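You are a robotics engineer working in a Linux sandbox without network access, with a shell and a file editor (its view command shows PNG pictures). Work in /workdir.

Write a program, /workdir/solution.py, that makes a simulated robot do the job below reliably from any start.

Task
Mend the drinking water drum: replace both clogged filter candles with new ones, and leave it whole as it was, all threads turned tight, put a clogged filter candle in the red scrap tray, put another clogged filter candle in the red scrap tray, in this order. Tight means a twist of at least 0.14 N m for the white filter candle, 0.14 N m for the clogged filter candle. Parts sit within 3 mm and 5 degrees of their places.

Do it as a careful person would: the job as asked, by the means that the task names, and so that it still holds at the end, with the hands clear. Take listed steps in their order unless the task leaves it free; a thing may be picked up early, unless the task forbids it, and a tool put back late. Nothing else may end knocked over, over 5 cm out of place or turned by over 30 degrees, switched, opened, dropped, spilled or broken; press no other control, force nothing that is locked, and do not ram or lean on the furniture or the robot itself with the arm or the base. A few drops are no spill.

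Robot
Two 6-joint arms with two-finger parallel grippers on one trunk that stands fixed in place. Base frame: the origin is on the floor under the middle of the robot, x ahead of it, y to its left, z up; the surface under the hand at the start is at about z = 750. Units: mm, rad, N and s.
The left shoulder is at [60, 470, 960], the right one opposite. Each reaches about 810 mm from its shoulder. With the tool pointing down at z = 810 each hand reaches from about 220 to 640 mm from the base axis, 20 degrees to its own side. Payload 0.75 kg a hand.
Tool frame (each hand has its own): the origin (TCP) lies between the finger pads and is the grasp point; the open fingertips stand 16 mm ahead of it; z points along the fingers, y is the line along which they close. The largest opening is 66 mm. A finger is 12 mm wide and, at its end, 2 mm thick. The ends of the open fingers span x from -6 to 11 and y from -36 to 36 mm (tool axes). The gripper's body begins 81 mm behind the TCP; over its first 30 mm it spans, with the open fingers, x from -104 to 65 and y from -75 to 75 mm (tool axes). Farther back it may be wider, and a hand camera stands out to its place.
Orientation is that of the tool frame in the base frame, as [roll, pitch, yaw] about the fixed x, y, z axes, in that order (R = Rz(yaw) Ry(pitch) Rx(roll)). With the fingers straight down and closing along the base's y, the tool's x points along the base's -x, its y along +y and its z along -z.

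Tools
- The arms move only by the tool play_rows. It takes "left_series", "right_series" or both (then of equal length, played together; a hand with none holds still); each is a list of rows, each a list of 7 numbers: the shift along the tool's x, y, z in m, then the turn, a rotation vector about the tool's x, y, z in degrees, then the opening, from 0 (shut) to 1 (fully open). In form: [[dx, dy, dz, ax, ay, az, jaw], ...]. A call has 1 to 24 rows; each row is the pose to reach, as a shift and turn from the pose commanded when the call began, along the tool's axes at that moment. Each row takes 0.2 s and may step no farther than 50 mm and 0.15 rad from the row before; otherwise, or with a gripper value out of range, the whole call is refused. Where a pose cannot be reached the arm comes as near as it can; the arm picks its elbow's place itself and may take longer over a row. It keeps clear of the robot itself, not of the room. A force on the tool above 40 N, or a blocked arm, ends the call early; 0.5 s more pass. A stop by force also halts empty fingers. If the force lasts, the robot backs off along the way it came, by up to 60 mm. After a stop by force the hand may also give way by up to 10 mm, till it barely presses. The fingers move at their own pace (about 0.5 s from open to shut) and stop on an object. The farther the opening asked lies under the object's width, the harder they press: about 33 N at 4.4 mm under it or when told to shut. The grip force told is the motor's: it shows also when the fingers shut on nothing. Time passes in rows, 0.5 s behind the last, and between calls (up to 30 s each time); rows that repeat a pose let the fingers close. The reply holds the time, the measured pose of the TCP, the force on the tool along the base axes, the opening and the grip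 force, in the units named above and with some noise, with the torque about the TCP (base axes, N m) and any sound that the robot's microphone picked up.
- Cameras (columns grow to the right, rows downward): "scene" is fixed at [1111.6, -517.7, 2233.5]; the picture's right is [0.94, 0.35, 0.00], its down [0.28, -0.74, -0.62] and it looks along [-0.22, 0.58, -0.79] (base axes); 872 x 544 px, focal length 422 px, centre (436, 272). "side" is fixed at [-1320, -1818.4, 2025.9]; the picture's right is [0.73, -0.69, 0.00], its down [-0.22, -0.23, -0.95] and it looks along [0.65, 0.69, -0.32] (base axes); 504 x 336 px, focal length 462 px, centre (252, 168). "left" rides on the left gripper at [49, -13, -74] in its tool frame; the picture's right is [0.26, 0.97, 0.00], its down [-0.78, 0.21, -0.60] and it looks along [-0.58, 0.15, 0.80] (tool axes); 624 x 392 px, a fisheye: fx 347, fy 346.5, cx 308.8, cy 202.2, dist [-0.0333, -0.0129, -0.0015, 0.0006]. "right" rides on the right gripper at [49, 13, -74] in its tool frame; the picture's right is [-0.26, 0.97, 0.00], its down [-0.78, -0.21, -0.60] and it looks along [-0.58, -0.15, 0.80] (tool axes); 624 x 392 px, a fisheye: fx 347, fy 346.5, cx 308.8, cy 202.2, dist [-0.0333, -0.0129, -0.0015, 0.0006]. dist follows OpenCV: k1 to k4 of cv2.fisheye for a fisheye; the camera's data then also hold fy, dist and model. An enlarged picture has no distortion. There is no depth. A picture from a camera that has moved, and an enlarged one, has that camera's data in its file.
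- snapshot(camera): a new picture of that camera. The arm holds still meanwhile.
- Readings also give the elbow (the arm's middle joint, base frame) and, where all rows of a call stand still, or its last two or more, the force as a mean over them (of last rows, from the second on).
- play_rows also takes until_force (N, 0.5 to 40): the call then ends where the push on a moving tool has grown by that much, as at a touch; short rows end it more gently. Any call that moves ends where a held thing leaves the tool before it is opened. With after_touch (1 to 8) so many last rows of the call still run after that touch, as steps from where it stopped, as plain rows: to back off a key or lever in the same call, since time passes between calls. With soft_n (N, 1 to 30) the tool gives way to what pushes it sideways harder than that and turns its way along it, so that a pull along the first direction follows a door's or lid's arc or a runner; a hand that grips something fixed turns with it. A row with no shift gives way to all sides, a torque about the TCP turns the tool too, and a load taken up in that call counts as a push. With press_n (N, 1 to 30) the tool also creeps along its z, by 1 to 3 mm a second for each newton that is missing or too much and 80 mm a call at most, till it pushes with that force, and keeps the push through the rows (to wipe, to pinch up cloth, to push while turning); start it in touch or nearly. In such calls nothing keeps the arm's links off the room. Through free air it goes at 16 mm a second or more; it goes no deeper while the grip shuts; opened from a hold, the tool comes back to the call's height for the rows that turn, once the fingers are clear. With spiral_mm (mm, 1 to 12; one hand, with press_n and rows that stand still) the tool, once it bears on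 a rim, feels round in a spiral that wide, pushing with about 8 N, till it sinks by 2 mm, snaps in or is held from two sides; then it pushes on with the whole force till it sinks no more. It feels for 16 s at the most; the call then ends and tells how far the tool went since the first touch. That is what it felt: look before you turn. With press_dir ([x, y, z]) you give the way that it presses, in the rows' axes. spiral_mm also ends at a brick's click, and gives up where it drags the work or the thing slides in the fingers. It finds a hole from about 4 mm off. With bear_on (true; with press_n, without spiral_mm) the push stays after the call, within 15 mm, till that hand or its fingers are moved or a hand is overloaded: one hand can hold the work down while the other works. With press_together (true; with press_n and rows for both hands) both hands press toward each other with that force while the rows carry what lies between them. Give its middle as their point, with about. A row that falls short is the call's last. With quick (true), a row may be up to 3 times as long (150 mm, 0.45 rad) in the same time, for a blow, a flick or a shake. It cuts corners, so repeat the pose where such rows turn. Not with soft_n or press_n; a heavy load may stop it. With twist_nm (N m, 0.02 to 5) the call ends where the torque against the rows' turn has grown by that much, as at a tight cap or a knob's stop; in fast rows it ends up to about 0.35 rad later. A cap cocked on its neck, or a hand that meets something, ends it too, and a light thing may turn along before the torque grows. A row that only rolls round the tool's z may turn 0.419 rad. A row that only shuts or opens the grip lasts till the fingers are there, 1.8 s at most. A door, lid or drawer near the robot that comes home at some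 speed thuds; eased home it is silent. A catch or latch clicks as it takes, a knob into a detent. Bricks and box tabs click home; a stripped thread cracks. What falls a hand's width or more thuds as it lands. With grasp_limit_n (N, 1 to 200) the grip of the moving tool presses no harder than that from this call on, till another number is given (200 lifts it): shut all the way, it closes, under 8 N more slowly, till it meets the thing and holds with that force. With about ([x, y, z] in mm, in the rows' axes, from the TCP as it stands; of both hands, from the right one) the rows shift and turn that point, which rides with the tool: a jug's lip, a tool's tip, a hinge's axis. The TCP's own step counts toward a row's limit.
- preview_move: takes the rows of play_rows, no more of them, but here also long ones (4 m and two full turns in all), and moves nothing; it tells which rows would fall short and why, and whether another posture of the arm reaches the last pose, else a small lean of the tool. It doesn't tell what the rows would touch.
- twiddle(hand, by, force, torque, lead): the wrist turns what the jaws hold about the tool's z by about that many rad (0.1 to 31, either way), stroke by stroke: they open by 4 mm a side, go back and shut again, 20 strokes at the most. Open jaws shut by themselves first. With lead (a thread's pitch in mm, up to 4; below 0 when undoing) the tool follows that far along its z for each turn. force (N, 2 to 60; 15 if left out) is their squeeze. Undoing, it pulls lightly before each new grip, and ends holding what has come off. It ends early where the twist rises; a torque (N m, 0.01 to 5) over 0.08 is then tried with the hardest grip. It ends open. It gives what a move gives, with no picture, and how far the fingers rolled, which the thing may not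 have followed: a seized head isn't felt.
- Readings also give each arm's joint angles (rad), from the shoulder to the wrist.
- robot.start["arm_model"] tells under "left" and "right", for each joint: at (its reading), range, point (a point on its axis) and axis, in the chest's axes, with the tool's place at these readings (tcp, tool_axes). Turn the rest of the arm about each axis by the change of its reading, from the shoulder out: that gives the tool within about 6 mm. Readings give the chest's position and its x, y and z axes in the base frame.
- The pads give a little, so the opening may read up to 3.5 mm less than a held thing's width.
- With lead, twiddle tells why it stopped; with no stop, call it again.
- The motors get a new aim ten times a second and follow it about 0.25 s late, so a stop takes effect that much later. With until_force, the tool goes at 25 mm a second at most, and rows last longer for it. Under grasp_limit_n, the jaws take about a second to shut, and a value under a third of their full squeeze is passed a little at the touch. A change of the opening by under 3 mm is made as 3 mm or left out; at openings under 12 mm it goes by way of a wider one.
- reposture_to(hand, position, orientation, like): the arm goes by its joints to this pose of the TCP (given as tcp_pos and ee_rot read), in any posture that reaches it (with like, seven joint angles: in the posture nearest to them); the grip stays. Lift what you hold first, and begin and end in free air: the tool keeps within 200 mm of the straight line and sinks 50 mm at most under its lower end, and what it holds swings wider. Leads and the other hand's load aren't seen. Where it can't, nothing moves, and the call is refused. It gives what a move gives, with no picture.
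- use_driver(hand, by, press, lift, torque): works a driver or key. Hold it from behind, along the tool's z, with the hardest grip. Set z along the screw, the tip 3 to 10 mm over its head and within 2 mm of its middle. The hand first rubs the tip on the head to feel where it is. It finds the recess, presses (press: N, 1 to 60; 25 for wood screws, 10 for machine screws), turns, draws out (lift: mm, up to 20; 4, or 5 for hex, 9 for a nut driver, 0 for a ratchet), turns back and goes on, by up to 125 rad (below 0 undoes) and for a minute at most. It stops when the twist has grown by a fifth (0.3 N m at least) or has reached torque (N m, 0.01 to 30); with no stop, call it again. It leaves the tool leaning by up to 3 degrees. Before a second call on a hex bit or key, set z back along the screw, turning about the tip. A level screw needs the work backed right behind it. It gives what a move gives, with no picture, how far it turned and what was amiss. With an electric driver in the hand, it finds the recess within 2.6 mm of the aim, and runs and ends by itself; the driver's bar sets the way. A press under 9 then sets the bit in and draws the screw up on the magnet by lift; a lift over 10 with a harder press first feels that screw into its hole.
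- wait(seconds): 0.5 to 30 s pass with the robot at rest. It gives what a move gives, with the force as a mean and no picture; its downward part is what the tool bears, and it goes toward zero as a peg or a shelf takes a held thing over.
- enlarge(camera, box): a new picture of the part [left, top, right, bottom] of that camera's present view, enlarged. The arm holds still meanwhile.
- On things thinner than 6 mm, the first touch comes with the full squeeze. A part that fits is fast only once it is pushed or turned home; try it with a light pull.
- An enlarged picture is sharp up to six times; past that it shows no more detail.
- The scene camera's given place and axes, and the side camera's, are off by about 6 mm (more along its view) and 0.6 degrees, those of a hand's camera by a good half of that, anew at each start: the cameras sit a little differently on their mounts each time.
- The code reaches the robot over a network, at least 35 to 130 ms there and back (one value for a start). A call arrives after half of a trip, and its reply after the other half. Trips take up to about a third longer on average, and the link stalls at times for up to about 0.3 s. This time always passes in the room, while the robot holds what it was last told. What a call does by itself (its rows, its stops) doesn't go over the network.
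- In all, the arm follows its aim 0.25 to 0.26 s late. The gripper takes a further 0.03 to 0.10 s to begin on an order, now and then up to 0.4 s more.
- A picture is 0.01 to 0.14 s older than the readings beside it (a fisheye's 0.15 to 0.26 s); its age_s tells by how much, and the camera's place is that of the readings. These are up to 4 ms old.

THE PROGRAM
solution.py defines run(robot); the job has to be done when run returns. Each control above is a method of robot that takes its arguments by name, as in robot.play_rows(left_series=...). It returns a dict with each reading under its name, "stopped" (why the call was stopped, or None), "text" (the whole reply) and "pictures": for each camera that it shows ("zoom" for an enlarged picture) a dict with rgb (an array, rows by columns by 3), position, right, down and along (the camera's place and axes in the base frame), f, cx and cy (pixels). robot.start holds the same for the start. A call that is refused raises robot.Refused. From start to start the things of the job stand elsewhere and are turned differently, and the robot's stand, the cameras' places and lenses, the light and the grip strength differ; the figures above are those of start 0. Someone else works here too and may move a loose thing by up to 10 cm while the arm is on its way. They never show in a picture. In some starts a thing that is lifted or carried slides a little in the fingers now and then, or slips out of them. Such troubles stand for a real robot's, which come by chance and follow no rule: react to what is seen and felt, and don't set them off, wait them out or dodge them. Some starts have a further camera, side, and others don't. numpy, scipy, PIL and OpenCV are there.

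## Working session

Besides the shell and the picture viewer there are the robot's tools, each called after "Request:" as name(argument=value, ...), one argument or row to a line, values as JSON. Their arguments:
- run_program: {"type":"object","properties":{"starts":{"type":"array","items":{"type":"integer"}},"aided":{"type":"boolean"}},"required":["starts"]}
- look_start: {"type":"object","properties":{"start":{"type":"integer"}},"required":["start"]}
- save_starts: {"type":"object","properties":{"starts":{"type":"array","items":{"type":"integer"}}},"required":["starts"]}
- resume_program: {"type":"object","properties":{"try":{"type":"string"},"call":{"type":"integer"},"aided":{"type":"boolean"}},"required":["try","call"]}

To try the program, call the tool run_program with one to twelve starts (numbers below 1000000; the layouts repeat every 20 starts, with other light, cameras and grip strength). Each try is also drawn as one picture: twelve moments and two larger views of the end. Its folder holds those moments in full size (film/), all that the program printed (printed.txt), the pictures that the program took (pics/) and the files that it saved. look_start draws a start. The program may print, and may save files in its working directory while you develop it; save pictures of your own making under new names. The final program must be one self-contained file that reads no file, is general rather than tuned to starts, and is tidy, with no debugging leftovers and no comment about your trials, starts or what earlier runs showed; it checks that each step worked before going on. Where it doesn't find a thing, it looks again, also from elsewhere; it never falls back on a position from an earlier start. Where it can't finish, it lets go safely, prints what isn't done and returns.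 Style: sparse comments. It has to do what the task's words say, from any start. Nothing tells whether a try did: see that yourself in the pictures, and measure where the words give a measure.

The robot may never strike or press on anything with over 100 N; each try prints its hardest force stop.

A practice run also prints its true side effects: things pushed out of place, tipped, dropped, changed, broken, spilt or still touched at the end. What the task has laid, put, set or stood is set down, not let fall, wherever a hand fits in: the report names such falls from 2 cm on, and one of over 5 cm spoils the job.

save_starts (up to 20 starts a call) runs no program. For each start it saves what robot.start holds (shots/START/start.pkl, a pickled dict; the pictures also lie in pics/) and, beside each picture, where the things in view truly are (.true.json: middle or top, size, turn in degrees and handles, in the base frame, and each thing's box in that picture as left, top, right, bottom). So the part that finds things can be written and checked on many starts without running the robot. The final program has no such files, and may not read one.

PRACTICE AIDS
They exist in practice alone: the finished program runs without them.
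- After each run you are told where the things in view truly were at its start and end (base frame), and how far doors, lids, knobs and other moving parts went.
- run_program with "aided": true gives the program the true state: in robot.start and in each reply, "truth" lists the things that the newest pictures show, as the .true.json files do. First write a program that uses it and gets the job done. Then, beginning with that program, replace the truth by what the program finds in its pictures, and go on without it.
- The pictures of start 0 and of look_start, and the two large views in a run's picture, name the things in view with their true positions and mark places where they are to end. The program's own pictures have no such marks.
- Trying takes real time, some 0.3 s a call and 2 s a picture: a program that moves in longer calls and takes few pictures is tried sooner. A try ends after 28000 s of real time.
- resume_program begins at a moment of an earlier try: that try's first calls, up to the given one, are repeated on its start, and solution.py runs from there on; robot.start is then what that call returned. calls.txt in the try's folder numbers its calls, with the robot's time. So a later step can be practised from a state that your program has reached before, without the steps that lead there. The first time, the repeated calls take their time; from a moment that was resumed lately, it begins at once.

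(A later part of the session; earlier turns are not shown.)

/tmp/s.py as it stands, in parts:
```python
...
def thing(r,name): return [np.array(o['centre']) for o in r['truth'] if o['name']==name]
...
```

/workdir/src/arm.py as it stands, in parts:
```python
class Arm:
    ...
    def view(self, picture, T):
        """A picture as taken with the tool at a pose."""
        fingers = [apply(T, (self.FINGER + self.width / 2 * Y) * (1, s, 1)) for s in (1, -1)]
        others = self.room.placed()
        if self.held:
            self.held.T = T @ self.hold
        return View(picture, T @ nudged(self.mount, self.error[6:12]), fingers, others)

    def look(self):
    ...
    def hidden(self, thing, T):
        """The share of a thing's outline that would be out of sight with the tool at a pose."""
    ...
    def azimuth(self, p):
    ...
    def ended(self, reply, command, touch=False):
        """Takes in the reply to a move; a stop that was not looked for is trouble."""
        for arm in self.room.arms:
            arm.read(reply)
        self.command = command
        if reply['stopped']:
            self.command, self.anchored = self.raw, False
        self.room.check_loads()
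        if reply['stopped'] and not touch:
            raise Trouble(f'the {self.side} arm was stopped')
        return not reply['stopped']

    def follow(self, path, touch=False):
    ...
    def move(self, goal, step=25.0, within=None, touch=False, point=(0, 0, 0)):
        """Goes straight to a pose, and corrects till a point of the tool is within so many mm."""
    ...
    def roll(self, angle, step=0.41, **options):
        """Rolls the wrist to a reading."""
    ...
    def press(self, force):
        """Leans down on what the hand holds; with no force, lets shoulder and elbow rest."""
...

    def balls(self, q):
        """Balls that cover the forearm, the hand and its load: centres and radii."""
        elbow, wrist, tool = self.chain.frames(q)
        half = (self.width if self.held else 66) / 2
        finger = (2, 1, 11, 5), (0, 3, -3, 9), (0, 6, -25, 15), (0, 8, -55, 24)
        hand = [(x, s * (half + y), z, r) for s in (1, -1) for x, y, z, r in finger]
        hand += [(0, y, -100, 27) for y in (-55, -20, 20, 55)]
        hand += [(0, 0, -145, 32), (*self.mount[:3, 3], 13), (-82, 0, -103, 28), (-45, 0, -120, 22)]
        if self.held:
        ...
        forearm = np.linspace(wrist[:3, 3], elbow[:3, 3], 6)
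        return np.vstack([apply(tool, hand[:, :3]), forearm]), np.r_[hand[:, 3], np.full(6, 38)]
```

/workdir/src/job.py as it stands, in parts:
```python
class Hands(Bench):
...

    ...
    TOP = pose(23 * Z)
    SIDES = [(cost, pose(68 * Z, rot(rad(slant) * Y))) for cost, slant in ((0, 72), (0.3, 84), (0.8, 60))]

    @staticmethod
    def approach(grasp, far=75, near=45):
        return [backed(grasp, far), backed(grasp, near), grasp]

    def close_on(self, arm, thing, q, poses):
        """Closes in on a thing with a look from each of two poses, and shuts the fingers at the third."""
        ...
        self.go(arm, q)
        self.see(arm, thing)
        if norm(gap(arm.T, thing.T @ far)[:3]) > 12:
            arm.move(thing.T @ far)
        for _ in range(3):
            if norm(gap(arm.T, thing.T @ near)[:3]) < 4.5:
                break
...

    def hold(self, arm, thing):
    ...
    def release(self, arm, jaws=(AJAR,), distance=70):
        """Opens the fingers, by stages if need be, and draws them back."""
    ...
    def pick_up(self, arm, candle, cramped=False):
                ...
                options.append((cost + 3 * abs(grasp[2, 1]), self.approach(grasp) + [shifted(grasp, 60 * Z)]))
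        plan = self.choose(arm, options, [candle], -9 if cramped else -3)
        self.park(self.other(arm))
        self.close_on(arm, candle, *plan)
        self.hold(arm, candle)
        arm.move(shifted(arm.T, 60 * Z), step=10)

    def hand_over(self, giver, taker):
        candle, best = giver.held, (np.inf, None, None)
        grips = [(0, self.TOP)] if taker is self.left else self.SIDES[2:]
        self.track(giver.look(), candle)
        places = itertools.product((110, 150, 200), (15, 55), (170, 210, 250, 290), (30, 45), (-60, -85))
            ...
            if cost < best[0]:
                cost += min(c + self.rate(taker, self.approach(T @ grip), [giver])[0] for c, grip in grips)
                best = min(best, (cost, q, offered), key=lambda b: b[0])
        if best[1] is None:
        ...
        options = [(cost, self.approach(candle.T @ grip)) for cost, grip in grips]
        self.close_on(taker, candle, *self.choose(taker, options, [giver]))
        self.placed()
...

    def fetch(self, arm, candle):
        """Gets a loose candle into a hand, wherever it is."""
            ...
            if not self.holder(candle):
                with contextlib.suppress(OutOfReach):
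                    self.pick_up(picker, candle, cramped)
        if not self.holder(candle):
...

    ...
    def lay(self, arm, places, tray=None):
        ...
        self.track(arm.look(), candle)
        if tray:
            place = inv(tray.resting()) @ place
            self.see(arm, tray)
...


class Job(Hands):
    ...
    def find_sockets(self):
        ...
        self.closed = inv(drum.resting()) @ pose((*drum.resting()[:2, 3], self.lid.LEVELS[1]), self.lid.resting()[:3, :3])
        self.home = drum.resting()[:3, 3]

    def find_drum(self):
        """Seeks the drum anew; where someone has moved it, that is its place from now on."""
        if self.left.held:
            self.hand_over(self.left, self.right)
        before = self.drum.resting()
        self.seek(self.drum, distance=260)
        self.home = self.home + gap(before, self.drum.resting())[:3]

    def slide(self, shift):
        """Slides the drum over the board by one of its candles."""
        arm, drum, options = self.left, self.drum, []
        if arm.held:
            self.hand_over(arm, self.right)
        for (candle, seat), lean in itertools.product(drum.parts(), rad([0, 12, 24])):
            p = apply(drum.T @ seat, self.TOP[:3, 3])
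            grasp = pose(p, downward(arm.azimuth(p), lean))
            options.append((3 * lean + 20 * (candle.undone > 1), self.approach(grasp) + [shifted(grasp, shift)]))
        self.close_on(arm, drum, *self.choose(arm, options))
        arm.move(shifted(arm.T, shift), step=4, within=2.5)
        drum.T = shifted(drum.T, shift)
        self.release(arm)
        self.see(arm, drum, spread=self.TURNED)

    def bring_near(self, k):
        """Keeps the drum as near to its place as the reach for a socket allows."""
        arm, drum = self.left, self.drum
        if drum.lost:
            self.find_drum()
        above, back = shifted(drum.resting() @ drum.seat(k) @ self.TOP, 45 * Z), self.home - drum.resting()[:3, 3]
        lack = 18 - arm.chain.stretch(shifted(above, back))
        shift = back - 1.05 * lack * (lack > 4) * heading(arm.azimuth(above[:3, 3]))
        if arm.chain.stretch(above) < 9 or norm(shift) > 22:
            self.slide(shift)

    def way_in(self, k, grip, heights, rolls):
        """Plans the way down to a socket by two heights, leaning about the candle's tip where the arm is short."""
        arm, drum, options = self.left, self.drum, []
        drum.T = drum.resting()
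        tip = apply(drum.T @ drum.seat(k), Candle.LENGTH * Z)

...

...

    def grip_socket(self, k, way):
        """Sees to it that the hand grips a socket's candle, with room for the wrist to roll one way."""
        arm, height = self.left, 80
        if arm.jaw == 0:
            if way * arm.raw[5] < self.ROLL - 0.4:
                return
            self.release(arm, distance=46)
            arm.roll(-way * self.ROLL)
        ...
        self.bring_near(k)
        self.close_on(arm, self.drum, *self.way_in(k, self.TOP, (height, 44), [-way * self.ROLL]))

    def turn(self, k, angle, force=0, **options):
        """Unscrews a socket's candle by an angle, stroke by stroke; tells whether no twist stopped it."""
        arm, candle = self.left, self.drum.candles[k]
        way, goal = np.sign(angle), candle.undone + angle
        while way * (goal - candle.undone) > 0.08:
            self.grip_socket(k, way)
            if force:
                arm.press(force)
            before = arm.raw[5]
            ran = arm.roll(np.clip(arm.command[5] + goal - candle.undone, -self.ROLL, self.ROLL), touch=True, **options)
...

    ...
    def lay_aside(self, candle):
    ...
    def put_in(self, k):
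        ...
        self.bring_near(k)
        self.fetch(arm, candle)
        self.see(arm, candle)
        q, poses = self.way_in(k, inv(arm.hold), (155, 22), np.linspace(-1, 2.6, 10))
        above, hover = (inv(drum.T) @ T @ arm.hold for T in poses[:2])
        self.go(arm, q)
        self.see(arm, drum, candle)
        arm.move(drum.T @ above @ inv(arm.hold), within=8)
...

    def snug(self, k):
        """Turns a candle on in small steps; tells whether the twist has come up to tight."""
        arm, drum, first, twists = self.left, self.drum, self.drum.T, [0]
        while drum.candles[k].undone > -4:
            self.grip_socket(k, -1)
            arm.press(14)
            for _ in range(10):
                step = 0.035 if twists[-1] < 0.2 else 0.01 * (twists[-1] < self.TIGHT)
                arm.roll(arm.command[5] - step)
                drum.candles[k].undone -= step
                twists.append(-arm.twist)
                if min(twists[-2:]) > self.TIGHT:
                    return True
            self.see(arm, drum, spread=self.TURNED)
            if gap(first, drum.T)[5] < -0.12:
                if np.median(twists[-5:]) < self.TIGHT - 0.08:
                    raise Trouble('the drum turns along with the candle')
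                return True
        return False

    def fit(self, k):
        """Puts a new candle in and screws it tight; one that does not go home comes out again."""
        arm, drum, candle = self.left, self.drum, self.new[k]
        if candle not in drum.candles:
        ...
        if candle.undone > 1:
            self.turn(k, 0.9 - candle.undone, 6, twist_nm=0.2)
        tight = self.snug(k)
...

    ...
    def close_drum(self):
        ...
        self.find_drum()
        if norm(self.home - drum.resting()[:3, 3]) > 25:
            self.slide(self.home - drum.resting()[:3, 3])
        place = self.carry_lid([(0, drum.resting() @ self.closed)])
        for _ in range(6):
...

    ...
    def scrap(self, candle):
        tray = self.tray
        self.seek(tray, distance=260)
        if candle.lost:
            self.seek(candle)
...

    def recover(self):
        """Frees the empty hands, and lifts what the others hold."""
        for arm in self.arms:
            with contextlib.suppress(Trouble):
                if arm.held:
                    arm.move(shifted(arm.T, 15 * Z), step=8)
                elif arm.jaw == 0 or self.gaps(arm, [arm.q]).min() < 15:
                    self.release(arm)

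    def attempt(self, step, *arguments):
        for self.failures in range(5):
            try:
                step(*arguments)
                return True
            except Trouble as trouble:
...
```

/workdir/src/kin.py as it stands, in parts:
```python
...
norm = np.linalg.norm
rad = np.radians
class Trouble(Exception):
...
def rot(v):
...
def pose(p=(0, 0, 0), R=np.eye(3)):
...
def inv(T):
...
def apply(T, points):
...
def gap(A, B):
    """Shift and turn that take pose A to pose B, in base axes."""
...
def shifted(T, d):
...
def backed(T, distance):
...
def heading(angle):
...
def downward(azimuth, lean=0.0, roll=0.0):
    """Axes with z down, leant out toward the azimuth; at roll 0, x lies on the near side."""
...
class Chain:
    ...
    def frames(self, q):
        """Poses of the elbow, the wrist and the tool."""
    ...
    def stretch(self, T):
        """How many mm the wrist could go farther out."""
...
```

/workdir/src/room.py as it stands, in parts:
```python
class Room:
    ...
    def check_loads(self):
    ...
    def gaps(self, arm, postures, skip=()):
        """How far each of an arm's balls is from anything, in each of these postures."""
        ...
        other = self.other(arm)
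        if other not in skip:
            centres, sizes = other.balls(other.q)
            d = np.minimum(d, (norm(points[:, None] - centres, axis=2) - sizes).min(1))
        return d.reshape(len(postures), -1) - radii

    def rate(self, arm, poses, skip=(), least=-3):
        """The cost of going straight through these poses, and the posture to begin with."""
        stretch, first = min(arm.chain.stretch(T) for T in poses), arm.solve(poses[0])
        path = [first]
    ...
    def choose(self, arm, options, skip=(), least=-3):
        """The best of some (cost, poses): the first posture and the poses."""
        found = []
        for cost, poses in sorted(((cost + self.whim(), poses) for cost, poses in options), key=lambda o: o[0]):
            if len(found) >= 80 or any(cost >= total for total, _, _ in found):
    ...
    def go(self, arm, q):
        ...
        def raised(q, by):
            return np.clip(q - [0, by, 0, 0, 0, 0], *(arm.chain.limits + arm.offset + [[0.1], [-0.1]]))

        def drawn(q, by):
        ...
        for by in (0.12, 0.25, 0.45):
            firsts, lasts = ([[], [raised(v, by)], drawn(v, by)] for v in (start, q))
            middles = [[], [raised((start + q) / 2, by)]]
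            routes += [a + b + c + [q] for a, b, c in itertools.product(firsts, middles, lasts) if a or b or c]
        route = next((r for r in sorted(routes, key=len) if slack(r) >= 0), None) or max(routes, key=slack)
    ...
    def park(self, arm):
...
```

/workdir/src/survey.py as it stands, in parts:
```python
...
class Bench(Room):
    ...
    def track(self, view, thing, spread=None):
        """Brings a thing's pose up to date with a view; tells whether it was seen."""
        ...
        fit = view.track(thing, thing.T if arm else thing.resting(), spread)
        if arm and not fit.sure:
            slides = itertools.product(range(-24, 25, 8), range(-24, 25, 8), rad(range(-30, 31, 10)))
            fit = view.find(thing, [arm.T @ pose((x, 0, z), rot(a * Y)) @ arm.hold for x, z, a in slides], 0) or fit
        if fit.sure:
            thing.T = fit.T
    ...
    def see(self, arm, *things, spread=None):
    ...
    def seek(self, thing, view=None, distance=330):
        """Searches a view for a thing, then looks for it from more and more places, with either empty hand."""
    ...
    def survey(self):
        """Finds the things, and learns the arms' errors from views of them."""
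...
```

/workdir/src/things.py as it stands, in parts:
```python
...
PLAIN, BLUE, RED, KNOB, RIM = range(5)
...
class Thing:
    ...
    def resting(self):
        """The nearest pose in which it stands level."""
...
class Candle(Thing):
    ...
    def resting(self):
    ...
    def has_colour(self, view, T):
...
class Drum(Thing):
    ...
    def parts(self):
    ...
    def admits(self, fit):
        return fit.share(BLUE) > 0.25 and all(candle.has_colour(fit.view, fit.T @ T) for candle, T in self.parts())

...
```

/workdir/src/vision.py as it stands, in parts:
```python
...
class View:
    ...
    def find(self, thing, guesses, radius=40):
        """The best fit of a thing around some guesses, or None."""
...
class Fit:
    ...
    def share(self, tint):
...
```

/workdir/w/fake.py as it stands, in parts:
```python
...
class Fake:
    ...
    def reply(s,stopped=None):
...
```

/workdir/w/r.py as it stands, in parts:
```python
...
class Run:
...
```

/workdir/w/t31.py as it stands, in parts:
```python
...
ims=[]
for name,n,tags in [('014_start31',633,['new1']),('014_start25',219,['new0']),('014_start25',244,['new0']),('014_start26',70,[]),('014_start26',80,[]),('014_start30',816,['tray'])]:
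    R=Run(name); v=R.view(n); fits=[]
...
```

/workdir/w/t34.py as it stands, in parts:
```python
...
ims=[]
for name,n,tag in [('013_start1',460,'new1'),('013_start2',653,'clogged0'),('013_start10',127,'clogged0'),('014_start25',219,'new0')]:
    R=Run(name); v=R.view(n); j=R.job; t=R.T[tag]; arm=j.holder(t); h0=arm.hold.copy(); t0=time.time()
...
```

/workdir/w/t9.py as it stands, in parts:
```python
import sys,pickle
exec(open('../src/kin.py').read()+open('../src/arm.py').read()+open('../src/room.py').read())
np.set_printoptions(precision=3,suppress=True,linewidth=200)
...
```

```bash
cd /workdir && grep -h -i "reach" runs/01[34]*/log.txt | grep -v TROUBLE | sed 's/.*w [0-9.]* //' | cut -c1-260 | sort | uniq -c | sort -rn | head -20; cat w/t30.py; cd w && timeout 300 python t30.py 2>&1 | tail -50
```

```text
      2 (row 1: the arm would meet the other arm; short by 7.0 mm and 0.017 rad)
      2 (row 1: the arm would meet the other arm; short by 6.0 mm and 0.017 rad)
      1 (row 7: the arm can't take that pose from this posture; short by 25.0 mm and 0.052 rad) stops so far: 1, the hardest at 40 N
      1 (row 6: the arm would meet the other arm; short by 7.0 mm and 0.017 rad) stops so far: 1, the hardest at 40 N
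      1 (row 5: the arm would meet the other arm; short by 6.0 mm and 0.0 rad)
      1 (row 1: the arm would meet the other arm; short by 4.0 mm and 0.017 rad)
      1 (row 1: the arm would meet the other arm; short by 15.0 mm and 0.017 rad)
      1 (row 1: the arm can't take that pose from this posture; short by 20.0 mm and 0.035 rad) stops so far: 1, the hardest at 40 N
      1 (row 1: the arm can't take that pose from this posture; short by 16.0 mm and 0.087 rad) stops so far: 1, the hardest at 40 N
from r import *
names='f1a f2a f3a f4a f1b f2b f3b f4b h1 h2 h3 h4 wrist cam b1 b2 a0 a1 a2 a3 a4 a5'.split()
for name in sorted(os.listdir('../runs')):
    if name[:3] not in('014',): continue
    R=Run(name); j=R.job
    for e in R.LOG:
        if 'hand_over' in e['who'] and e['who'][-1]=='grip' and e['who'][-2]=='close_on' and e['kw'].get('left_series',e['kw'].get('right_series'))[-1][6]==0:
            R.state(e['n']+1 if False else e['n']); out=[]
            giver=j.left if j.left.held else j.right; hold=giver.hold; c=giver.held
            for a in j.arms: a.held=None
            for mode in('true','read'):
                B=[]
                for a in j.arms:
                    err=a.error.copy()
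                    if mode=='read': a.correct(err*0)
                    B.append(a.balls(a.raw+a.offset)); a.correct(err)
                d=norm(B[0][0][:,None]-B[1][0],axis=2)-B[0][1][:,None]-B[1][1]
                o=np.argsort(d.ravel())[:3]
                out.append(mode+' '+' '.join(f"{names[i//len(names)]}/{names[i%len(names)]}:{d.ravel()[i]:.0f}" for i in o))
            ang=np.degrees(np.arccos(j.left.T[:3,2]@j.right.T[:3,2]))
            print(name[4:],e['n'],giver.side[0],f'{ang:.0f}',*out,(j.left.T[:3,3]-j.right.T[:3,3]).round())
start20 152 l 60 true f1b/f3b:11 f1a/f3a:12 f4a/cam:13 read f4a/cam:8 f3a/cam:9 f1b/f3b:11 [-10.  18.  41.]
start20 201 r 59 true f1b/f3b:8 f1a/f3a:10 f4a/cam:12 read f4a/cam:7 f3a/cam:7 f1b/f3b:9 [-8. 17. 42.]
start20 496 l 60 true f1b/f3b:12 f1a/f3a:12 f4a/cam:14 read f4a/cam:8 f3a/cam:9 f1b/f3b:12 [-12.  18.  40.]
start20 540 r 60 true f1b/f3b:9 f1a/f3a:9 f4a/cam:14 read f4a/cam:8 f1b/f3b:9 f1a/f3a:10 [-11.  18.  38.]
start21 149 l 61 true f1a/f3a:10 f1b/f3b:13 f2a/f3a:16 read f1a/f3a:18 f1b/f3b:18 f1a/f2a:23 [-8. 23. 38.]
start21 190 r 60 true f1a/f3a:11 f1b/f3b:13 f2a/f3a:17 read f1b/f3b:18 f1a/f3a:18 f4a/cam:22 [-7. 23. 38.]
start21 535 l 60 true f1a/f3a:7 f1b/f3b:10 f2a/f3a:12 read f1a/f3a:14 f1b/f3b:15 f4a/cam:19 [-7. 19. 38.]
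start21 576 r 61 true f1b/f3b:11 f1a/f3a:11 f2b/f3b:16 read f1b/f3b:12 f1a/f3a:15 f4a/cam:18 [ 3. 31. 31.]
start25 155 l 59 true f1a/f3a:12 f1b/f3b:13 f4a/cam:15 read f4a/cam:1 f3a/cam:3 f1b/f3b:7 [-9. 19. 37.]
start25 201 r 52 true f4a/cam:6 b1/wrist:8 f1a/f3a:8 read f4a/cam:-5 f3a/cam:-4 b1/a0:-0 [-9. 18. 45.]
start26 218 l 61 true f1b/f3b:12 f1a/f3a:13 f4a/cam:16 read f1a/f3a:11 f2a/f4a:16 f1a/f4a:16 [-11.  19.  39.]
start26 260 r 60 true f1a/f3a:9 f1b/f3b:10 f2a/f3a:14 read f1a/f3a:7 f2a/f4a:11 f1a/f4a:12 [-9. 18. 39.]
start26 521 l 60 true f1b/f3b:10 f1a/f3a:11 f4a/cam:13 read f1a/f3a:9 f2a/f4a:13 f1a/f4a:14 [-10.  18.  38.]
start26 573 r 61 true f1a/f3a:12 f1b/f3b:12 f4a/cam:16 read f1a/f3a:8 f2a/f4a:12 f1a/f4a:12 [-3. 22. 40.]
start27 149 l 59 true f1a/f3a:9 f1b/f3b:11 f2a/f3a:14 read f1b/f3b:10 f4a/cam:10 f1b/f2b:14 [ 0. 21. 39.]
start27 195 r 60 true f1a/f3a:13 f1b/f3b:15 f2a/f3a:18 read f1b/f3b:15 f4a/cam:16 f3a/cam:18 [ 1. 25. 39.]
start30 163 l 60 true f1a/f3a:13 f1b/f3b:13 f4a/cam:16 read f1a/f3a:14 f4a/cam:18 f1b/f3b:18 [-13.  19.  36.]
start30 200 r 60 true f1a/f3a:6 f1b/f3b:8 f2a/f3a:11 read f1a/f3a:7 f1b/f3b:11 f2a/f4a:13 [ 3. 28. 32.]
start30 527 l 61 true f1a/f3a:7 f1b/f3b:9 f2a/f3a:12 read f1a/f3a:8 f1b/f3b:12 f4a/cam:13 [-3. 28. 31.]
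start30 574 r 64 true f1a/f3a:7 f1b/f3b:9 f2a/f3a:13 read f1a/f3a:9 f1b/f3b:12 f2a/f3a:14 [ 0. 28. 30.]
start31 159 l 59 true f3a/cam:14 f4a/cam:15 f1b/f3b:15 read f1b/f3b:13 f3a/cam:15 f4a/cam:15 [-11.  21.  47.]
start31 203 r 60 true f1a/f3a:9 f1b/f3b:11 f4a/cam:14 read f1b/f3b:9 f1a/f3a:11 f2b/f3b:14 [-8. 19. 38.]
start31 567 l 60 true f1a/f3a:13 f1b/f3b:14 f4a/cam:16 read f1b/f3b:12 f1a/f3a:15 f4a/cam:16 [-10.  21.  43.]
start31 611 r 61 true f1b/f3b:12 f1a/f3a:13 f2b/f3b:17 read f1b/f3b:11 f1b/f2b:15 f2b/f3b:15 [ 1. 24. 38.]
start32 151 l 61 true f1a/f3a:11 f1b/f3b:12 f4a/cam:16 read f1b/f3b:14 f4a/cam:18 f1a/f3a:18 [-7. 31. 33.]
start32 194 r 58 true f1a/f3a:8 f1b/f3b:9 f4a/cam:12 read f1b/f3b:11 f4a/cam:13 f3a/cam:15 [-3. 27. 35.]
start32 490 l 60 true f1b/f3b:7 f1a/f3a:10 f4a/cam:10 read f1b/f3b:9 f4a/cam:13 f3a/cam:14 [-7. 29. 34.]
start32 531 r 58 true f1b/f3b:8 f1a/f3a:9 f4a/cam:12 read f1b/f3b:8 f4a/cam:13 f2b/f4b:14 [-1. 20. 39.]
```

```bash
cd /workdir/w && timeout 300 python t35.py 014 2>&1 | cut -c1-330 | tail -40
```

```text
start20 336 50 12 15 22 24 18 22 29 21 28 25 28 36 25 27 24 33 31 27 36 30 30 33 33 37 34 30 25 26 25 27 27 25 46 43 | maxF 29
start20 415 45 29 24 26 26 25 26 27 23 23 25 27 33 26 32 26 28 30 25 27 28 32 29 28 28 29 26 32 27 29 34 34 38 50 46 | maxF 29
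start20 664 47 17 30 29 19 19 23 31 24 30 24 29 31 25 23 34 33 39 38 29 33 30 37 28 35 38 37 40 36 39 29 29 36 45 51 | maxF 30
start21 353 68 26 31 28 29 31 31 17 32 29 35 30 29 23 30 29 30 17 28 27 28 24 31 37 37 35 39 32 21 35 44 35 36 40 39 | maxF 36
start21 436 49 29 20 24 31 29 18 27 30 32 28 27 30 28 34 34 26 31 32 36 37 33 35 35 34 35 20 33 34 31 36 23 37 47 45 | maxF 36
start21 713 41 4 3 -2 3 5 13 11 11 14 20 18 17 23 21 22 23 22 27 26 30 27 30 29 27 33 30 32 24 31 28 27 34 41 41 | maxF 33
start26 370 38 0 2 2 2 3 0 6 4 9 9 11 15 16 14 17 17 23 24 27 24 25 20 26 23 23 28 21 21 25 24 21 36 52 50 | maxF 31
start26 428 28 -3 0 2 5 2 3 11 10 15 10 16 19 21 22 19 19 23 24 27 23 19 20 26 26 26 30 54 47 | maxF 31
start26 678 35 2 2 3 8 6 4 6 3 7 13 12 13 8 20 21 22 20 20 23 15 18 27 27 27 26 25 29 30 26 26 31 38 55 49 | maxF 31
start27 313 47 14 17 15 14 19 19 20 22 20 25 29 26 27 27 28 30 26 36 27 27 31 35 31 29 32 33 34 29 30 30 41 36 55 52 | maxF 30
start27 397 50 24 24 25 26 23 25 24 25 24 30 26 33 27 31 31 29 29 31 32 30 33 37 33 33 34 31 35 34 35 31 30 34 43 41 | maxF 31
start30 333 47 20 19 20 19 21 25 27 24 28 30 26 27 27 32 28 30 30 33 29 32 32 33 34 31 33 29 29 33 32 29 42 37 50 54 | maxF 38
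start30 389 26 6 8 10 5 8 9 10 16 15 16 20 17 21 22 25 23 27 27 24 28 28 27 25 27 26 4 | maxF 36
start30 424 15 33 31 30 32 35 33 28 31 28 30 27 31 36 51 46 | maxF 35
start30 729 46 11 12 18 17 18 24 23 25 21 26 28 27 25 28 28 25 31 32 33 34 31 32 31 30 33 29 29 25 26 31 30 30 47 49 | maxF 31
start31 389 62 23 26 21 23 24 28 23 27 27 26 28 27 30 31 31 29 32 31 29 35 29 33 31 35 33 31 34 29 34 30 40 38 54 48 | maxF 34
start31 468 45 23 23 23 27 22 25 24 24 30 28 28 28 30 31 31 29 33 31 35 32 32 35 31 38 32 29 31 33 29 32 41 38 50 48 | maxF 32
start32 333 53 21 25 25 29 28 22 24 24 30 28 22 27 30 23 34 30 32 32 26 32 34 29 25 36 34 33 31 31 27 30 41 37 44 46 | maxF 36
start32 405 40 16 14 15 21 23 19 18 27 20 19 21 26 26 31 30 27 25 35 30 26 29 34 30 31 35 32 32 34 32 33 29 39 51 50 | maxF 33
start32 662 44 3 4 10 12 13 21 17 19 19 22 22 25 31 20 33 22 30 20 31 28 27 31 29 30 30 30 29 29 37 28 29 29 41 40 | maxF 35
```

```bash
cd /workdir/w && cat > t40.py <<'E'
from r import *
R=Run('014_start25')
k=0
for e in R.LOG:
    t=e['r']['text']
    if 'reach' in t:
        print(e['n'],e['who'][-3:],repr([l for l in t.split('\n') if 'reach' in l]),e['r']['stopped'],[x for x in e['r'] if not x.startswith(('left','right'))]); k+=1
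R=Run('014_start30')
for e in R.LOG:
    if e['r'].get('stopped'): print(e['n'],e['who'][-3:],e['r']['stopped'])
E
python t40.py | cut -c1-420
```

```text
195 ['hand_over', 'close_on', 'move'] ['left hand out of reach, approached as far as the arm can: row 5 (row 5: the arm would meet the other arm; short by 6.0 mm and 0.0 rad)'] None ['stopped', 'text', 't', 'chest position', 'chest axes', 'truth', 'pictures']
196 ['hand_over', 'close_on', 'move'] ['left hand out of reach, approached as far as the arm can: row 1 (row 1: the arm would meet the other arm; short by 4.0 mm and 0.017 rad)'] None ['stopped', 'text', 't', 'chest position', 'chest axes', 'truth', 'pictures']
197 ['hand_over', 'close_on', 'move'] ['left hand out of reach, approached as far as the arm can: row 1 (row 1: the arm would meet the other arm; short by 6.0 mm and 0.017 rad)'] None ['stopped', 'text', 't', 'chest position', 'chest axes', 'truth', 'pictures']
198 ['hand_over', 'close_on', 'move'] ['left hand out of reach, approached as far as the arm can: row 1 (row 1: the arm would meet the other arm; short by 6.0 mm and 0.017 rad)'] None ['stopped', 'text', 't', 'chest position', 'chest axes', 'truth', 'pictures']
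199 ['hand_over', 'close_on', 'move'] ['left hand out of reach, approached as far as the arm can: row 1 (row 1: the arm would meet the other arm; short by 7.0 mm and 0.017 rad)'] None ['stopped', 'text', 't', 'chest position', 'chest axes', 'truth', 'pictures']
200 ['hand_over', 'close_on', 'move'] ['left hand out of reach, approached as far as the arm can: row 1 (row 1: the arm would meet the other arm; short by 7.0 mm and 0.017 rad)'] None ['stopped', 'text', 't', 'chest position', 'chest axes', 'truth', 'pictures']
204 ['hand_over', 'release', 'move'] ['right hand out of reach, approached as far as the arm can: row 1 (row 1: the arm would meet the other arm; short by 15.0 mm and 0.017 rad)'] None ['stopped', 'text', 't', 'chest position', 'chest axes', 'truth', 'pictures']
261 ['hand_over', 'close_on', 'go'] ['right hand out of reach, approached as far as the arm can: row 6 (row 6: the arm would meet the other arm; short by 7.0 mm and 0.017 rad)'] None ['stopped', 'text', 't', 'chest position', 'chest axes', 'stops so far', 'truth', 'pictures']
277 ['hand_over', 'close_on', 'go'] ["right hand out of reach, approached as far as the arm can: row 7 (row 7: the arm can't take that pose from this posture; short by 25.0 mm and 0.052 rad)"] None ['stopped', 'text', 't', 'chest position', 'chest axes', 'stops so far', 'truth', 'pictures']
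278 ['hand_over', 'close_on', 'go'] ["right hand out of reach, approached as far as the arm can: row 1 (row 1: the arm can't take that pose from this posture; short by 16.0 mm and 0.087 rad)"] None ['stopped', 'text', 't', 'chest position', 'chest axes', 'stops so far', 'truth', 'pictures']
279 ['hand_over', 'close_on', 'go'] ["right hand out of reach, approached as far as the arm can: row 1 (row 1: the arm can't take that pose from this posture; short by 20.0 mm and 0.035 rad)"] None ['stopped', 'text', 't', 'chest position', 'chest axes', 'stops so far', 'truth', 'pictures']
388 ['_test', 'snug', 'roll'] stopped in row 1 (left hand): the force on the tool passed its limit at 40 N (the readings are from after the stop); the commanded pose is now the measured one
```

```bash
cd /workdir && cp -r src old/src_ctx5a && python - <<'E'
import re
def sub(f,a,b,n=1):
    s=open(f).read(); assert s.count(a)>=1,(f,a); assert n!=1 or s.count(a)==1,(f,a,s.count(a)); open(f,'w').write(s.replace(a,b))
# 8
sub('src/things.py',"""        return fit.share(BLUE) > 0.25 and all(candle.has_colour(fit.view, fit.T @ T) for candle, T in self.parts())""",
"""        return fit.share(PLAIN) > 0.38 and all(candle.has_colour(fit.view, fit.T @ T) for candle, T in self.parts())""")
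# 5
sub('src/arm.py',"""        self.command = command
        if reply['stopped']:
            self.command, self.anchored = self.raw, False
        self.room.check_loads()
        if reply['stopped'] and not touch:
            raise Trouble(f'the {self.side} arm was stopped')
        return not reply['stopped']
""","""        self.command, stopped = command, reply['stopped'] or 'out of reach' in reply['text']
        if stopped:
            self.command, self.anchored = self.raw, False
        self.room.check_loads()
        if stopped and not touch:
            raise Trouble(f'the {self.side} arm was stopped')
        return not stopped
""")
# 6
sub('src/arm.py',"""    def balls(self, q):
        \"\"\"Balls that cover the forearm, the hand and its load: centres and radii.\"\"\"
""","""    def balls(self, q, loaded=True):
        \"\"\"Balls that cover the forearm, the hand and its load: centres and radii.\"\"\"
""")
sub('src/arm.py',"        if self.held:\n            hand += list(","        if self.held and loaded:\n            hand += list(")
sub('src/arm.py',"""np.r_[hand[:, 3], np.full(6, 38)]
""","""np.r_[hand[:, 3], np.full(6, 38)]

    def distance(self, points, q, loaded):
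        centres, radii = self.balls(q, loaded)
        return (norm(points[:, None] - centres, axis=2) - radii).min(1)
""")
sub('src/room.py',"""        if other not in skip:
            centres, sizes = other.balls(other.q)
            d = np.minimum(d, (norm(points[:, None] - centres, axis=2) - sizes).min(1))
""","""        if other not in skip:
            apart = other.distance(points, other.q, other.held not in skip)
            if apart.min() < 90:
                # The robot stops where the readings, right or wrong, bring its hands together.
                read = np.vstack([arm.balls(q - arm.offset)[0] for q in postures]) - arm.error[12:]
                apart = np.minimum(apart, other.distance(read + other.error[12:], other.raw, False) - 5)
            d = np.minimum(d, apart)
""")
# 4
sub('src/room.py',"""        found = []
        for cost, poses in sorted""","""        found, other = [], self.other(arm)
        if not other.held:
            self.park(other)
        for cost, poses in sorted""")
# 11
sub('src/room.py',"""            return np.clip(q - [0, by, 0, 0, 0, 0], *(arm.chain.limits + arm.offset + [[0.1], [-0.1]]))
""","""            q = np.clip(q - [0, by, 0, 0, 0, 0], *(arm.chain.limits + arm.offset + [[0.1], [-0.1]]))
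            return [q] if (arm.chain.frames(q)[1][:3, 3] - arm.chain.shoulder) @ heading(q[0]) > 80 else []
""")
sub('src/room.py',"""([[], [raised(v, by)], drawn(v, by)] for v in (start, q))
            middles = [[], [raised((start + q) / 2, by)]]
""","""([[], raised(v, by), drawn(v, by)] for v in (start, q))
            middles = [[], raised((start + q) / 2, by)]
""")
sub('src/survey.py',"""            self.park(self.other(arm))
            with contextlib.suppress(OutOfReach):
                view = self.look_at""","""            with contextlib.suppress(OutOfReach):
                view = self.look_at""")
# 7
sub('src/survey.py',"""        if arm and not fit.sure:
            slides = itertools.product(range(-24, 25, 8), range(-24, 25, 8), rad(range(-30, 31, 10)))
            fit = view.find(thing, [arm.T @ pose((x, 0, z), rot(a * Y)) @ arm.hold for x, z, a in slides], 0) or fit
""","""        if arm and fit.support > 0.4 and norm(apply(fit.T, thing.MIDDLE) - thing.middle) < 1.5:
            fit.sure = True
        if arm and not fit.sure:
            slides = itertools.product(range(-16, 17, 8), range(-24, 25, 8), rad(range(-48, 49, 8)))
            fit = view.find(thing, [arm.T @ pose((x, 0, z), rot(a * Y)) @ arm.hold for x, z, a in slides], 0) or fit
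""")
J='src/job.py'
sub(J,"""    SIDES = [(cost, pose(68 * Z, rot(rad(slant) * Y))) for cost, slant in ((0, 72), (0.3, 84), (0.8, 60))]
""","""    SIDES = [(cost, pose(68 * Z, rot(rad(slant) * Y))) for cost, slant in ((0, 72), (0.3, 84), (0.8, 60))]
    TAKES = {'left': [(abs(lean) / 3, pose(23 * Z, rot(rad(lean) * Y))) for lean in (0, -5, 5, -10, 10)],
             'right': [(abs(slant - 60) / 5, pose(68 * Z, rot(rad(slant) * Y))) for slant in (60, 68, 84, 100)]}
""")
sub(J,"""        self.see(arm, thing)
        if norm(gap(arm.T, thing.T @ far)[:3]) > 12:
""","""        self.see(arm, thing)
        if norm(gap(poses[2], thing.T @ grasp) * [1, 1, 1, 120, 120, 120]) > 32:
            raise Trouble(f'the {thing.name} has moved')
        if norm(gap(arm.T, thing.T @ far)[:3]) > 12:
""")
sub(J,"""        plan = self.choose(arm, options, [candle], -9 if cramped else -3)
        self.park(self.other(arm))
        self.close_on(arm, candle, *plan)
""","""        self.close_on(arm, candle, *self.choose(arm, options, [candle], -9 if cramped else -3))
""")
sub(J,"""        candle, best = giver.held, (np.inf, None, None)
        grips = [(0, self.TOP)] if taker is self.left else self.SIDES[2:]
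""","""        candle, grips, best = giver.held, self.TAKES[taker.side], (np.inf, None, None)
""")
sub(J,"""                cost += min(c + self.rate(taker, self.approach(T @ grip), [giver])[0] for c, grip in grips)
""","""                cost += self.rate(taker, self.approach(T @ grips[0][1]), [giver])[0]
""")
sub(J,"self.choose(taker, options, [giver]))","self.choose(taker, options, [candle]))")
# 9
sub(J,"""        if tray:
            place = inv(tray.resting()) @ place""","""        if tray and arm.hidden(tray, arm.T) < 0.7:
            place = inv(tray.resting()) @ place""")
sub(J,"""        self.seek(tray, distance=260)
        if candle.lost:""","""        if tray.lost and self.right.held:
            self.lay_aside(self.right.held)
        if not self.right.held:
            self.seek(tray, distance=260)
        if candle.lost:""")
# 1
s=open(J).read()
a=s.index("        self.home = drum.resting()[:3, 3]"); b=s.index("    def way_in(")
s=s[:a]+'''        self.home = drum.resting()

    def find_drum(self):
        """Seeks the drum anew; where someone has moved it, that is its place from now on."""
        if self.left.held:
            self.hand_over(self.left, self.right)
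        before = self.drum.resting()
        self.seek(self.drum, distance=260)
        shift = gap(before, self.drum.resting())[:3]
        if norm(shift) > 30:
            self.home = shifted(self.home, shift)

    def astray(self, goal, shift, turn):
        off = gap(self.drum.resting(), goal)
        return norm(off[:3]) > shift or abs(off[5]) > turn

    def slide(self, goal):
        """Slides the drum over the board by one of its candles, which may ease that one's thread."""
        arm, drum, options = self.left, self.drum, []
        if arm.held:
            self.hand_over(arm, self.right)
        drum.T = drum.resting()
        for (candle, seat), lean in itertools.product(drum.parts(), rad([0, 12, 24])):
            p = apply(drum.T @ seat, self.TOP[:3, 3])
            grasp = pose(p, downward(arm.azimuth(p), lean))
            if arm.chain.stretch(goal @ inv(drum.T) @ grasp) > 6:
                options.append((3 * lean + 20 * (candle.undone > 1) + 5 * candle.new, self.approach(grasp)))
        self.close_on(arm, drum, *self.choose(arm, options))
        candle = min(drum.parts(), key=lambda part: norm(gap(drum.T @ part[1], arm.T)[:2]))[0]
        candle.undone = max(candle.undone, 0.5 * candle.new)
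        arm.move(goal @ inv(drum.resting()) @ arm.T, step=4, within=2.5)
        drum.T = goal
        self.release(arm)
        self.see(arm, drum, spread=self.TURNED)

    def bring_near(self, k):
        """Keeps the drum as near to its place as the reach for a socket allows."""
        arm, drum = self.left, self.drum
        if drum.lost:
            self.find_drum()
        above = shifted(drum.seat(k) @ self.TOP, 45 * Z)
        lack = 18 - arm.chain.stretch(self.home @ above)
        goal = shifted(self.home, -1.05 * lack * (lack > 4) * heading(arm.azimuth(apply(self.home, above[:3, 3]))))
        if arm.chain.stretch(drum.resting() @ above) < 9 or self.astray(goal, 25, 0.28):
            self.slide(goal)

'''+s[b:]
open(J,'w').write(s)
sub(J,"""        \"\"\"Sees to it that the hand grips a socket's candle, with room for the wrist to roll one way.\"\"\"
        arm, height = self.left, 80
        if arm.jaw == 0:
            if way * arm.raw[5] < self.ROLL - 0.4:
                return
""","""        \"\"\"Grips a socket's candle with room for the wrist to roll one way; tells whether the grip is a new one.\"\"\"
        arm, height = self.left, 80
        if arm.jaw == 0:
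            if way * arm.raw[5] < self.ROLL - 0.4:
                return False
""")
sub(J,"""[-way * self.ROLL]))

    def turn(self, k, angle, force=0, **options):
        \"\"\"Unscrews a socket's candle by an angle, stroke by stroke; tells whether no twist stopped it.\"\"\"
""","""[-way * self.ROLL]))
        return True

    def turn(self, k, angle, force=6, **options):
        \"\"\"Unscrews a socket's candle by an angle, leaning on it; tells whether no twist stopped it.\"\"\"
""")
sub(J,"""            if force:
                arm.press(force)
            before = arm.raw[5]""","""            arm.press(force)
            before = arm.raw[5]""")
sub(J,"""        self.fetch(arm, candle)
        self.see(arm, candle)
        q, poses = self.way_in""","""        self.fetch(arm, candle)
        if not self.track(arm.look(), candle) or arm.hold[2, 2] < 0.96:
            self.fetch(self.right, candle)
            self.fetch(arm, candle)
            self.see(arm, candle)
        q, poses = self.way_in""")
s=open(J).read()
a=s.index("    def snug(self, k):"); b=s.index("    def fit(self, k):")
s=s[:a]+'''    def snug(self, k):
        """Turns a candle on in small steps; tells whether the twist has come up to tight."""
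        arm, drum, candle = self.left, self.drum, self.drum.candles[k]
        twists, pressing = [0], False
        while candle.undone > -4:
            if self.grip_socket(k, -1) or not pressing:
                arm.press(14)
                first = drum.T
            step = 0.04 if twists[-1] < 0.2 else 0.012 * (twists[-1] < self.TIGHT)
            pressing = arm.roll(arm.command[5] - step, touch=True)
            candle.undone -= max(step, 0.01)
            twists.append(-arm.twist)
            if min(twists[-2:]) > self.TIGHT:
                return True
            if len(twists) % 16 == 0:
                self.see(arm, drum, spread=self.TURNED)
                if gap(first, drum.T)[5] < -0.12:
                    if np.median(twists[-5:]) < self.TIGHT - 0.08:
                        raise Trouble('the drum turns along with the candle')
                    return True
        return False

'''+s[b:]
open(J,'w').write(s)
sub(J,"self.turn(k, 0.9 - candle.undone, 6, twist_nm=0.2)","self.turn(k, 0.6 - candle.undone, twist_nm=0.2)")
sub(J,"""        if norm(self.home - drum.resting()[:3, 3]) > 25:
            self.slide(self.home - drum.resting()[:3, 3])
""","""        if self.astray(self.home, 30, 0.35):
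            self.slide(self.home)
        for k, candle in enumerate(self.new):
            if candle.undone:
                self.fit(k)
""")
s=open(J).read()
a=s.index("    def recover(self):"); b=s.index("    def attempt(")
s=s[:a]+'''    def recover(self):
        """Frees the empty hands, and takes the full ones off whatever they touch."""
        empty, full = ([arm for arm in self.arms if bool(arm.held) == loaded] for loaded in (False, True))
        for arm in empty + full + empty:
            with contextlib.suppress(Trouble):
                other = self.other(arm)
                if arm.held and other.distance(arm.balls(arm.q)[0], other.q, False).min() < 45:
                    arm.move(backed(arm.T, 45), step=8)
                elif arm.held:
                    arm.move(shifted(arm.T, 15 * Z), step=8)
                elif arm.jaw == 0 or self.gaps(arm, [arm.q]).min() < 15:
                    self.release(arm)

'''+s[b:]
open(J,'w').write(s)
E
./build.sh; cd w; for n in 10 0; do (timeout 500 python fake.py $n 2>&1 | tail -3) & done; wait; grep -c FAKE fake_10.txt fake_0.txt; grep -h "TROUBLE\|FAKE" fake_10.txt fake_0.txt | sort | uniq -c
```

```text
Done.
0 t 816 calls 518 {'new0': [0, 0], 'new1': [1, 0]} {'lid': [0.0, -0.0, 210.0], 'clogged0': [-4.0, -43.0, 25.0], 'clogged1': [4.0, 43.0, 25.0]}
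Done.
10 t 831 calls 536 {'new0': [0, 0], 'new1': [1, 0]} {'lid': [-0.0, 0.0, 210.0], 'clogged0': [-4.0, 43.0, 25.0], 'clogged1': [-4.0, -43.0, 25.0]}
fake_10.txt:4
fake_0.txt:0
      1 FAKE close left -11
      2 FAKE close left -13
      1 FAKE close left -8
```

```bash
cd /workdir && grep -h "     turn\|     snug" runs/014*/log.txt | awk '{print $1,$2,($4>20?"hi":$4>2?"mid":$4)}' | sort | uniq -c | sort -rn | head -70 | column -c 200
```

```text
bash: column: command not found
```

```bash
cd /workdir/w; grep -n "^==" fake_0.txt; grep -n "hand_over\|lay\.\|pick_up" fake_0.txt | grep -v SNAP | awk '{print $1,$3}' | cut -d: -f2 | awk '{if($2!=p)printf "%s %s; ",$1,$2; p=$2}' | cut -c1-3000
```

```text
1:== wrapped [] try 0 t0
79:== open_drum [] try 0 t114.8
102:== find_sockets [] try 0 t136.2
109:== take_out [0] try 0 t141.2
185:== lay_aside ['clogged0'] try 0 t231.2
225:== fit [0] try 0 t280.2
363:== take_out [1] try 0 t431.0
438:== lay_aside ['clogged1'] try 0 t516.8
479:== fit [1] try 0 t566.2
616:== close_drum [] try 0 t713.0
651:== scrap ['clogged1'] try 0 t743.4
685:== scrap ['clogged0'] try 0 t777.6
719:== clear [] try 0 t811.8
#124 hand_over.go; #127 hand_over.press; #142 lay.go; #161 pick_up.move; #163 hand_over.go; #166 hand_over.press; #316 hand_over.go; #319 hand_over.press; #335 lay.go; #353 pick_up.move; #355 hand_over.go; #358 hand_over.press; #481 pick_up.move; #483 lay.go; #505 pick_up.move; #507 lay.go; 
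```

```bash
cd /workdir && grep -h "     turn\|     snug" runs/014*/log.txt | awk '{print $1,$2,($4>20?"hi":$4>2?"mid":$4)}' | sort | uniq -c | sort -rn | head -70 | tr '\n' ';' | tr -s ' '; cd w; (timeout 500 python fake.py 0 130=slip,0,0,1 170=slip,30,20,0.5 330=drum,60,-40 490=slip,0,60,2 500=tray,40,50 2>&1 | tail -12) & (timeout 500 python fake.py 2 75=slip,0,0,0 185=slip,40,30,2 300=clogged0,40,-30 465=slip,0,0,0 2>&1 | tail -12); wait
```

```text
 14 turn True hi; 12 turn True 0.2; 8 turn True 0.91; 7 turn True 1.51; 5 turn True 1.5; 4 turn True 0.92; 3 snug True -0.02; 2 turn True 1.52; 2 turn True 0.21; 2 turn True 0.19; 2 snug True 0.02; 2 snug True -0.11; 1 turn True 1.49; 1 turn False 1.57; 1 turn False 0.99; 1 snug True 0.08; 1 snug True 0.06; 1 snug True 0.04; 1 snug True 0.01; 1 snug True 0.0; 1 snug True -0.41; 1 snug True -0.4; 1 snug True -0.33; 1 snug True -0.26; 1 snug True -0.08; 1 snug True -0.06; 1 snug True -0.05;Trouble: the clogged candle slipped out of the left hand.
Trouble: the left hand has no room or reach.
Trouble: the left hand has no room or reach.
Trouble: the left hand has no room or reach.
Trouble: the left hand has no room or reach.
Trouble: the left hand has no room or reach.
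Not done: screw a new candle tight into the far socket; unscrew the near clogged candle; lay it aside; screw a new candle tight into the near socket; put the lid back; put a clogged candle in the tray; put the other one in the tray; take the hands clear
0 t 395 calls 219 {'clogged1': [1, 0.0]} {'lid': [180.0, -175.0, 60.0], 'clogged0': [-68.0, 280.0, 21.0], 'clogged1': [-43.0, 535.0, 94.0]}
Trouble: the new candle slipped out of the left hand.
Trouble: neither hand can take the new candle.
Trouble: neither hand can take the new candle.
Trouble: neither hand can take the new candle.
Trouble: neither hand can take the new candle.
Not done: screw a new candle tight into the far socket; unscrew the near clogged candle; lay it aside; screw a new candle tight into the near socket; put the lid back; put a clogged candle in the tray; put the other one in the tray; take the hands clear
2 t 355 calls 191 {'clogged1': [1, 0.0]} {'lid': [180.0, -175.0, 60.0], 'clogged0': [-113.0, 250.0, 21.0], 'clogged1': [-43.0, 535.0, 94.0]}
```

```bash
cd /workdir/w; grep -n "FAKE\|TROUBLE\|^==\|plan" fake_0.txt | tail -22 | cut -c1-220; echo; grep -n "FAKE\|TROUBLE\|^==\|plan\|find" fake_2.txt | tail -22| cut -c1-220
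```

```text
236:     plan [-0.19  0.15  2.7   1.59  1.02  0.33] [ 335. -285.  882.] [ 0.32  0.8  -0.5 ]
254:FAKE slip new0
258:!! TROUBLE the left hand has no room or reach ['fit', 'put_in', 'fetch', 'hand_over', 'wrapped', 'choose']
259:FAKE close right -24
260:FAKE close right -19
261:FAKE close right -19
263:== fit [0] try 1 t321.8
264:     plan [ 0.89  0.41  1.16  0.    1.57 -0.84] [ 358. -101. 1013.] [ 0.  0. -1.]
271:     plan [ 1.07  0.53  1.52 -0.18  0.88  0.67] [348. -24. 847.] [ 0.23  0.12 -0.97]
282:FAKE close right -22
283:FAKE close right -17
284:FAKE close right -11
293:!! TROUBLE the left hand has no room or reach ['fit', 'put_in', 'fetch', 'hand_over', 'wrapped', 'choose']
295:== fit [0] try 2 t357.4
302:!! TROUBLE the left hand has no room or reach ['fit', 'put_in', 'fetch', 'hand_over', 'wrapped', 'choose']
304:== fit [0] try 3 t361.4
312:!! TROUBLE the left hand has no room or reach ['fit', 'put_in', 'fetch', 'hand_over', 'wrapped', 'choose']
314:== fit [0] try 4 t367.8
321:!! TROUBLE the left hand has no room or reach ['fit', 'put_in', 'fetch', 'hand_over', 'wrapped', 'choose']
323:== lay_aside ['new0'] try 0 t371.8
326:     plan [ 0.87  0.54  1.46 -0.    0.89  0.02] [392. -80. 855.] [ 0.17  0.2  -0.97]
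340:== clear [] try 0 t389.4

173:     plan [ 0.52  0.72  0.88 -0.    1.55 -2.95] [530. 200. 896.] [ 0. -0. -1.]
185:     plan [0.52 0.43 1.04 0.   1.46 1.88] [530. 200. 889.] [ 0.  0. -1.]
187:== lay_aside ['clogged0'] try 0 t234.0
196:     plan [0.48 0.73 1.05 0.67 1.42 1.4 ] [452. -73. 862.] [-0.31  0.53 -0.79]
212:     plan [ 0.88  0.87  0.89 -0.    1.    0.  ] [448.   1. 849.] [ 0.24  0.29 -0.93]
227:== fit [0] try 0 t281.6
228:     plan [ 0.76  0.17  2.68 -2.46  0.8  -0.22] [ 435. -285.  882.] [ 0.85  0.18 -0.5 ]
250:     plan [ 0.91  0.58  1.13  0.08  0.92 -0.16] [441. -54. 901.] [ 0.25 -0.43 -0.87]
267:     plan [ 0.52  0.43  1.04 -0.    1.46  0.2 ] [530. 201. 890.] [ 0.  0. -1.]
268:FAKE slip new0
270:!! TROUBLE the new candle slipped out of the left hand ['fit', 'put_in', 'go', 'sweep', 'follow', 'play', 'ended', 'check_loads']
274:== fit [0] try 1 t345.4
275:     plan [ 0.68  0.58  0.88 -0.32  1.79 -1.13] [ 480.  211. 1024.] [ 0.11  0.31 -0.94]
278:     find new0 0.70/56 [531.6 254.4 784. ] tilt 90.0
281:!! TROUBLE neither hand can take the new candle ['fit', 'put_in', 'fetch']
282:== fit [0] try 2 t355.0
283:!! TROUBLE neither hand can take the new candle ['fit', 'put_in', 'fetch']
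284:== fit [0] try 3 t355.0
285:!! TROUBLE neither hand can take the new candle ['fit', 'put_in', 'fetch']
286:== fit [0] try 4 t355.0
287:!! TROUBLE neither hand can take the new candle ['fit', 'put_in', 'fetch']
288:== clear [] try 0 t355.0
```

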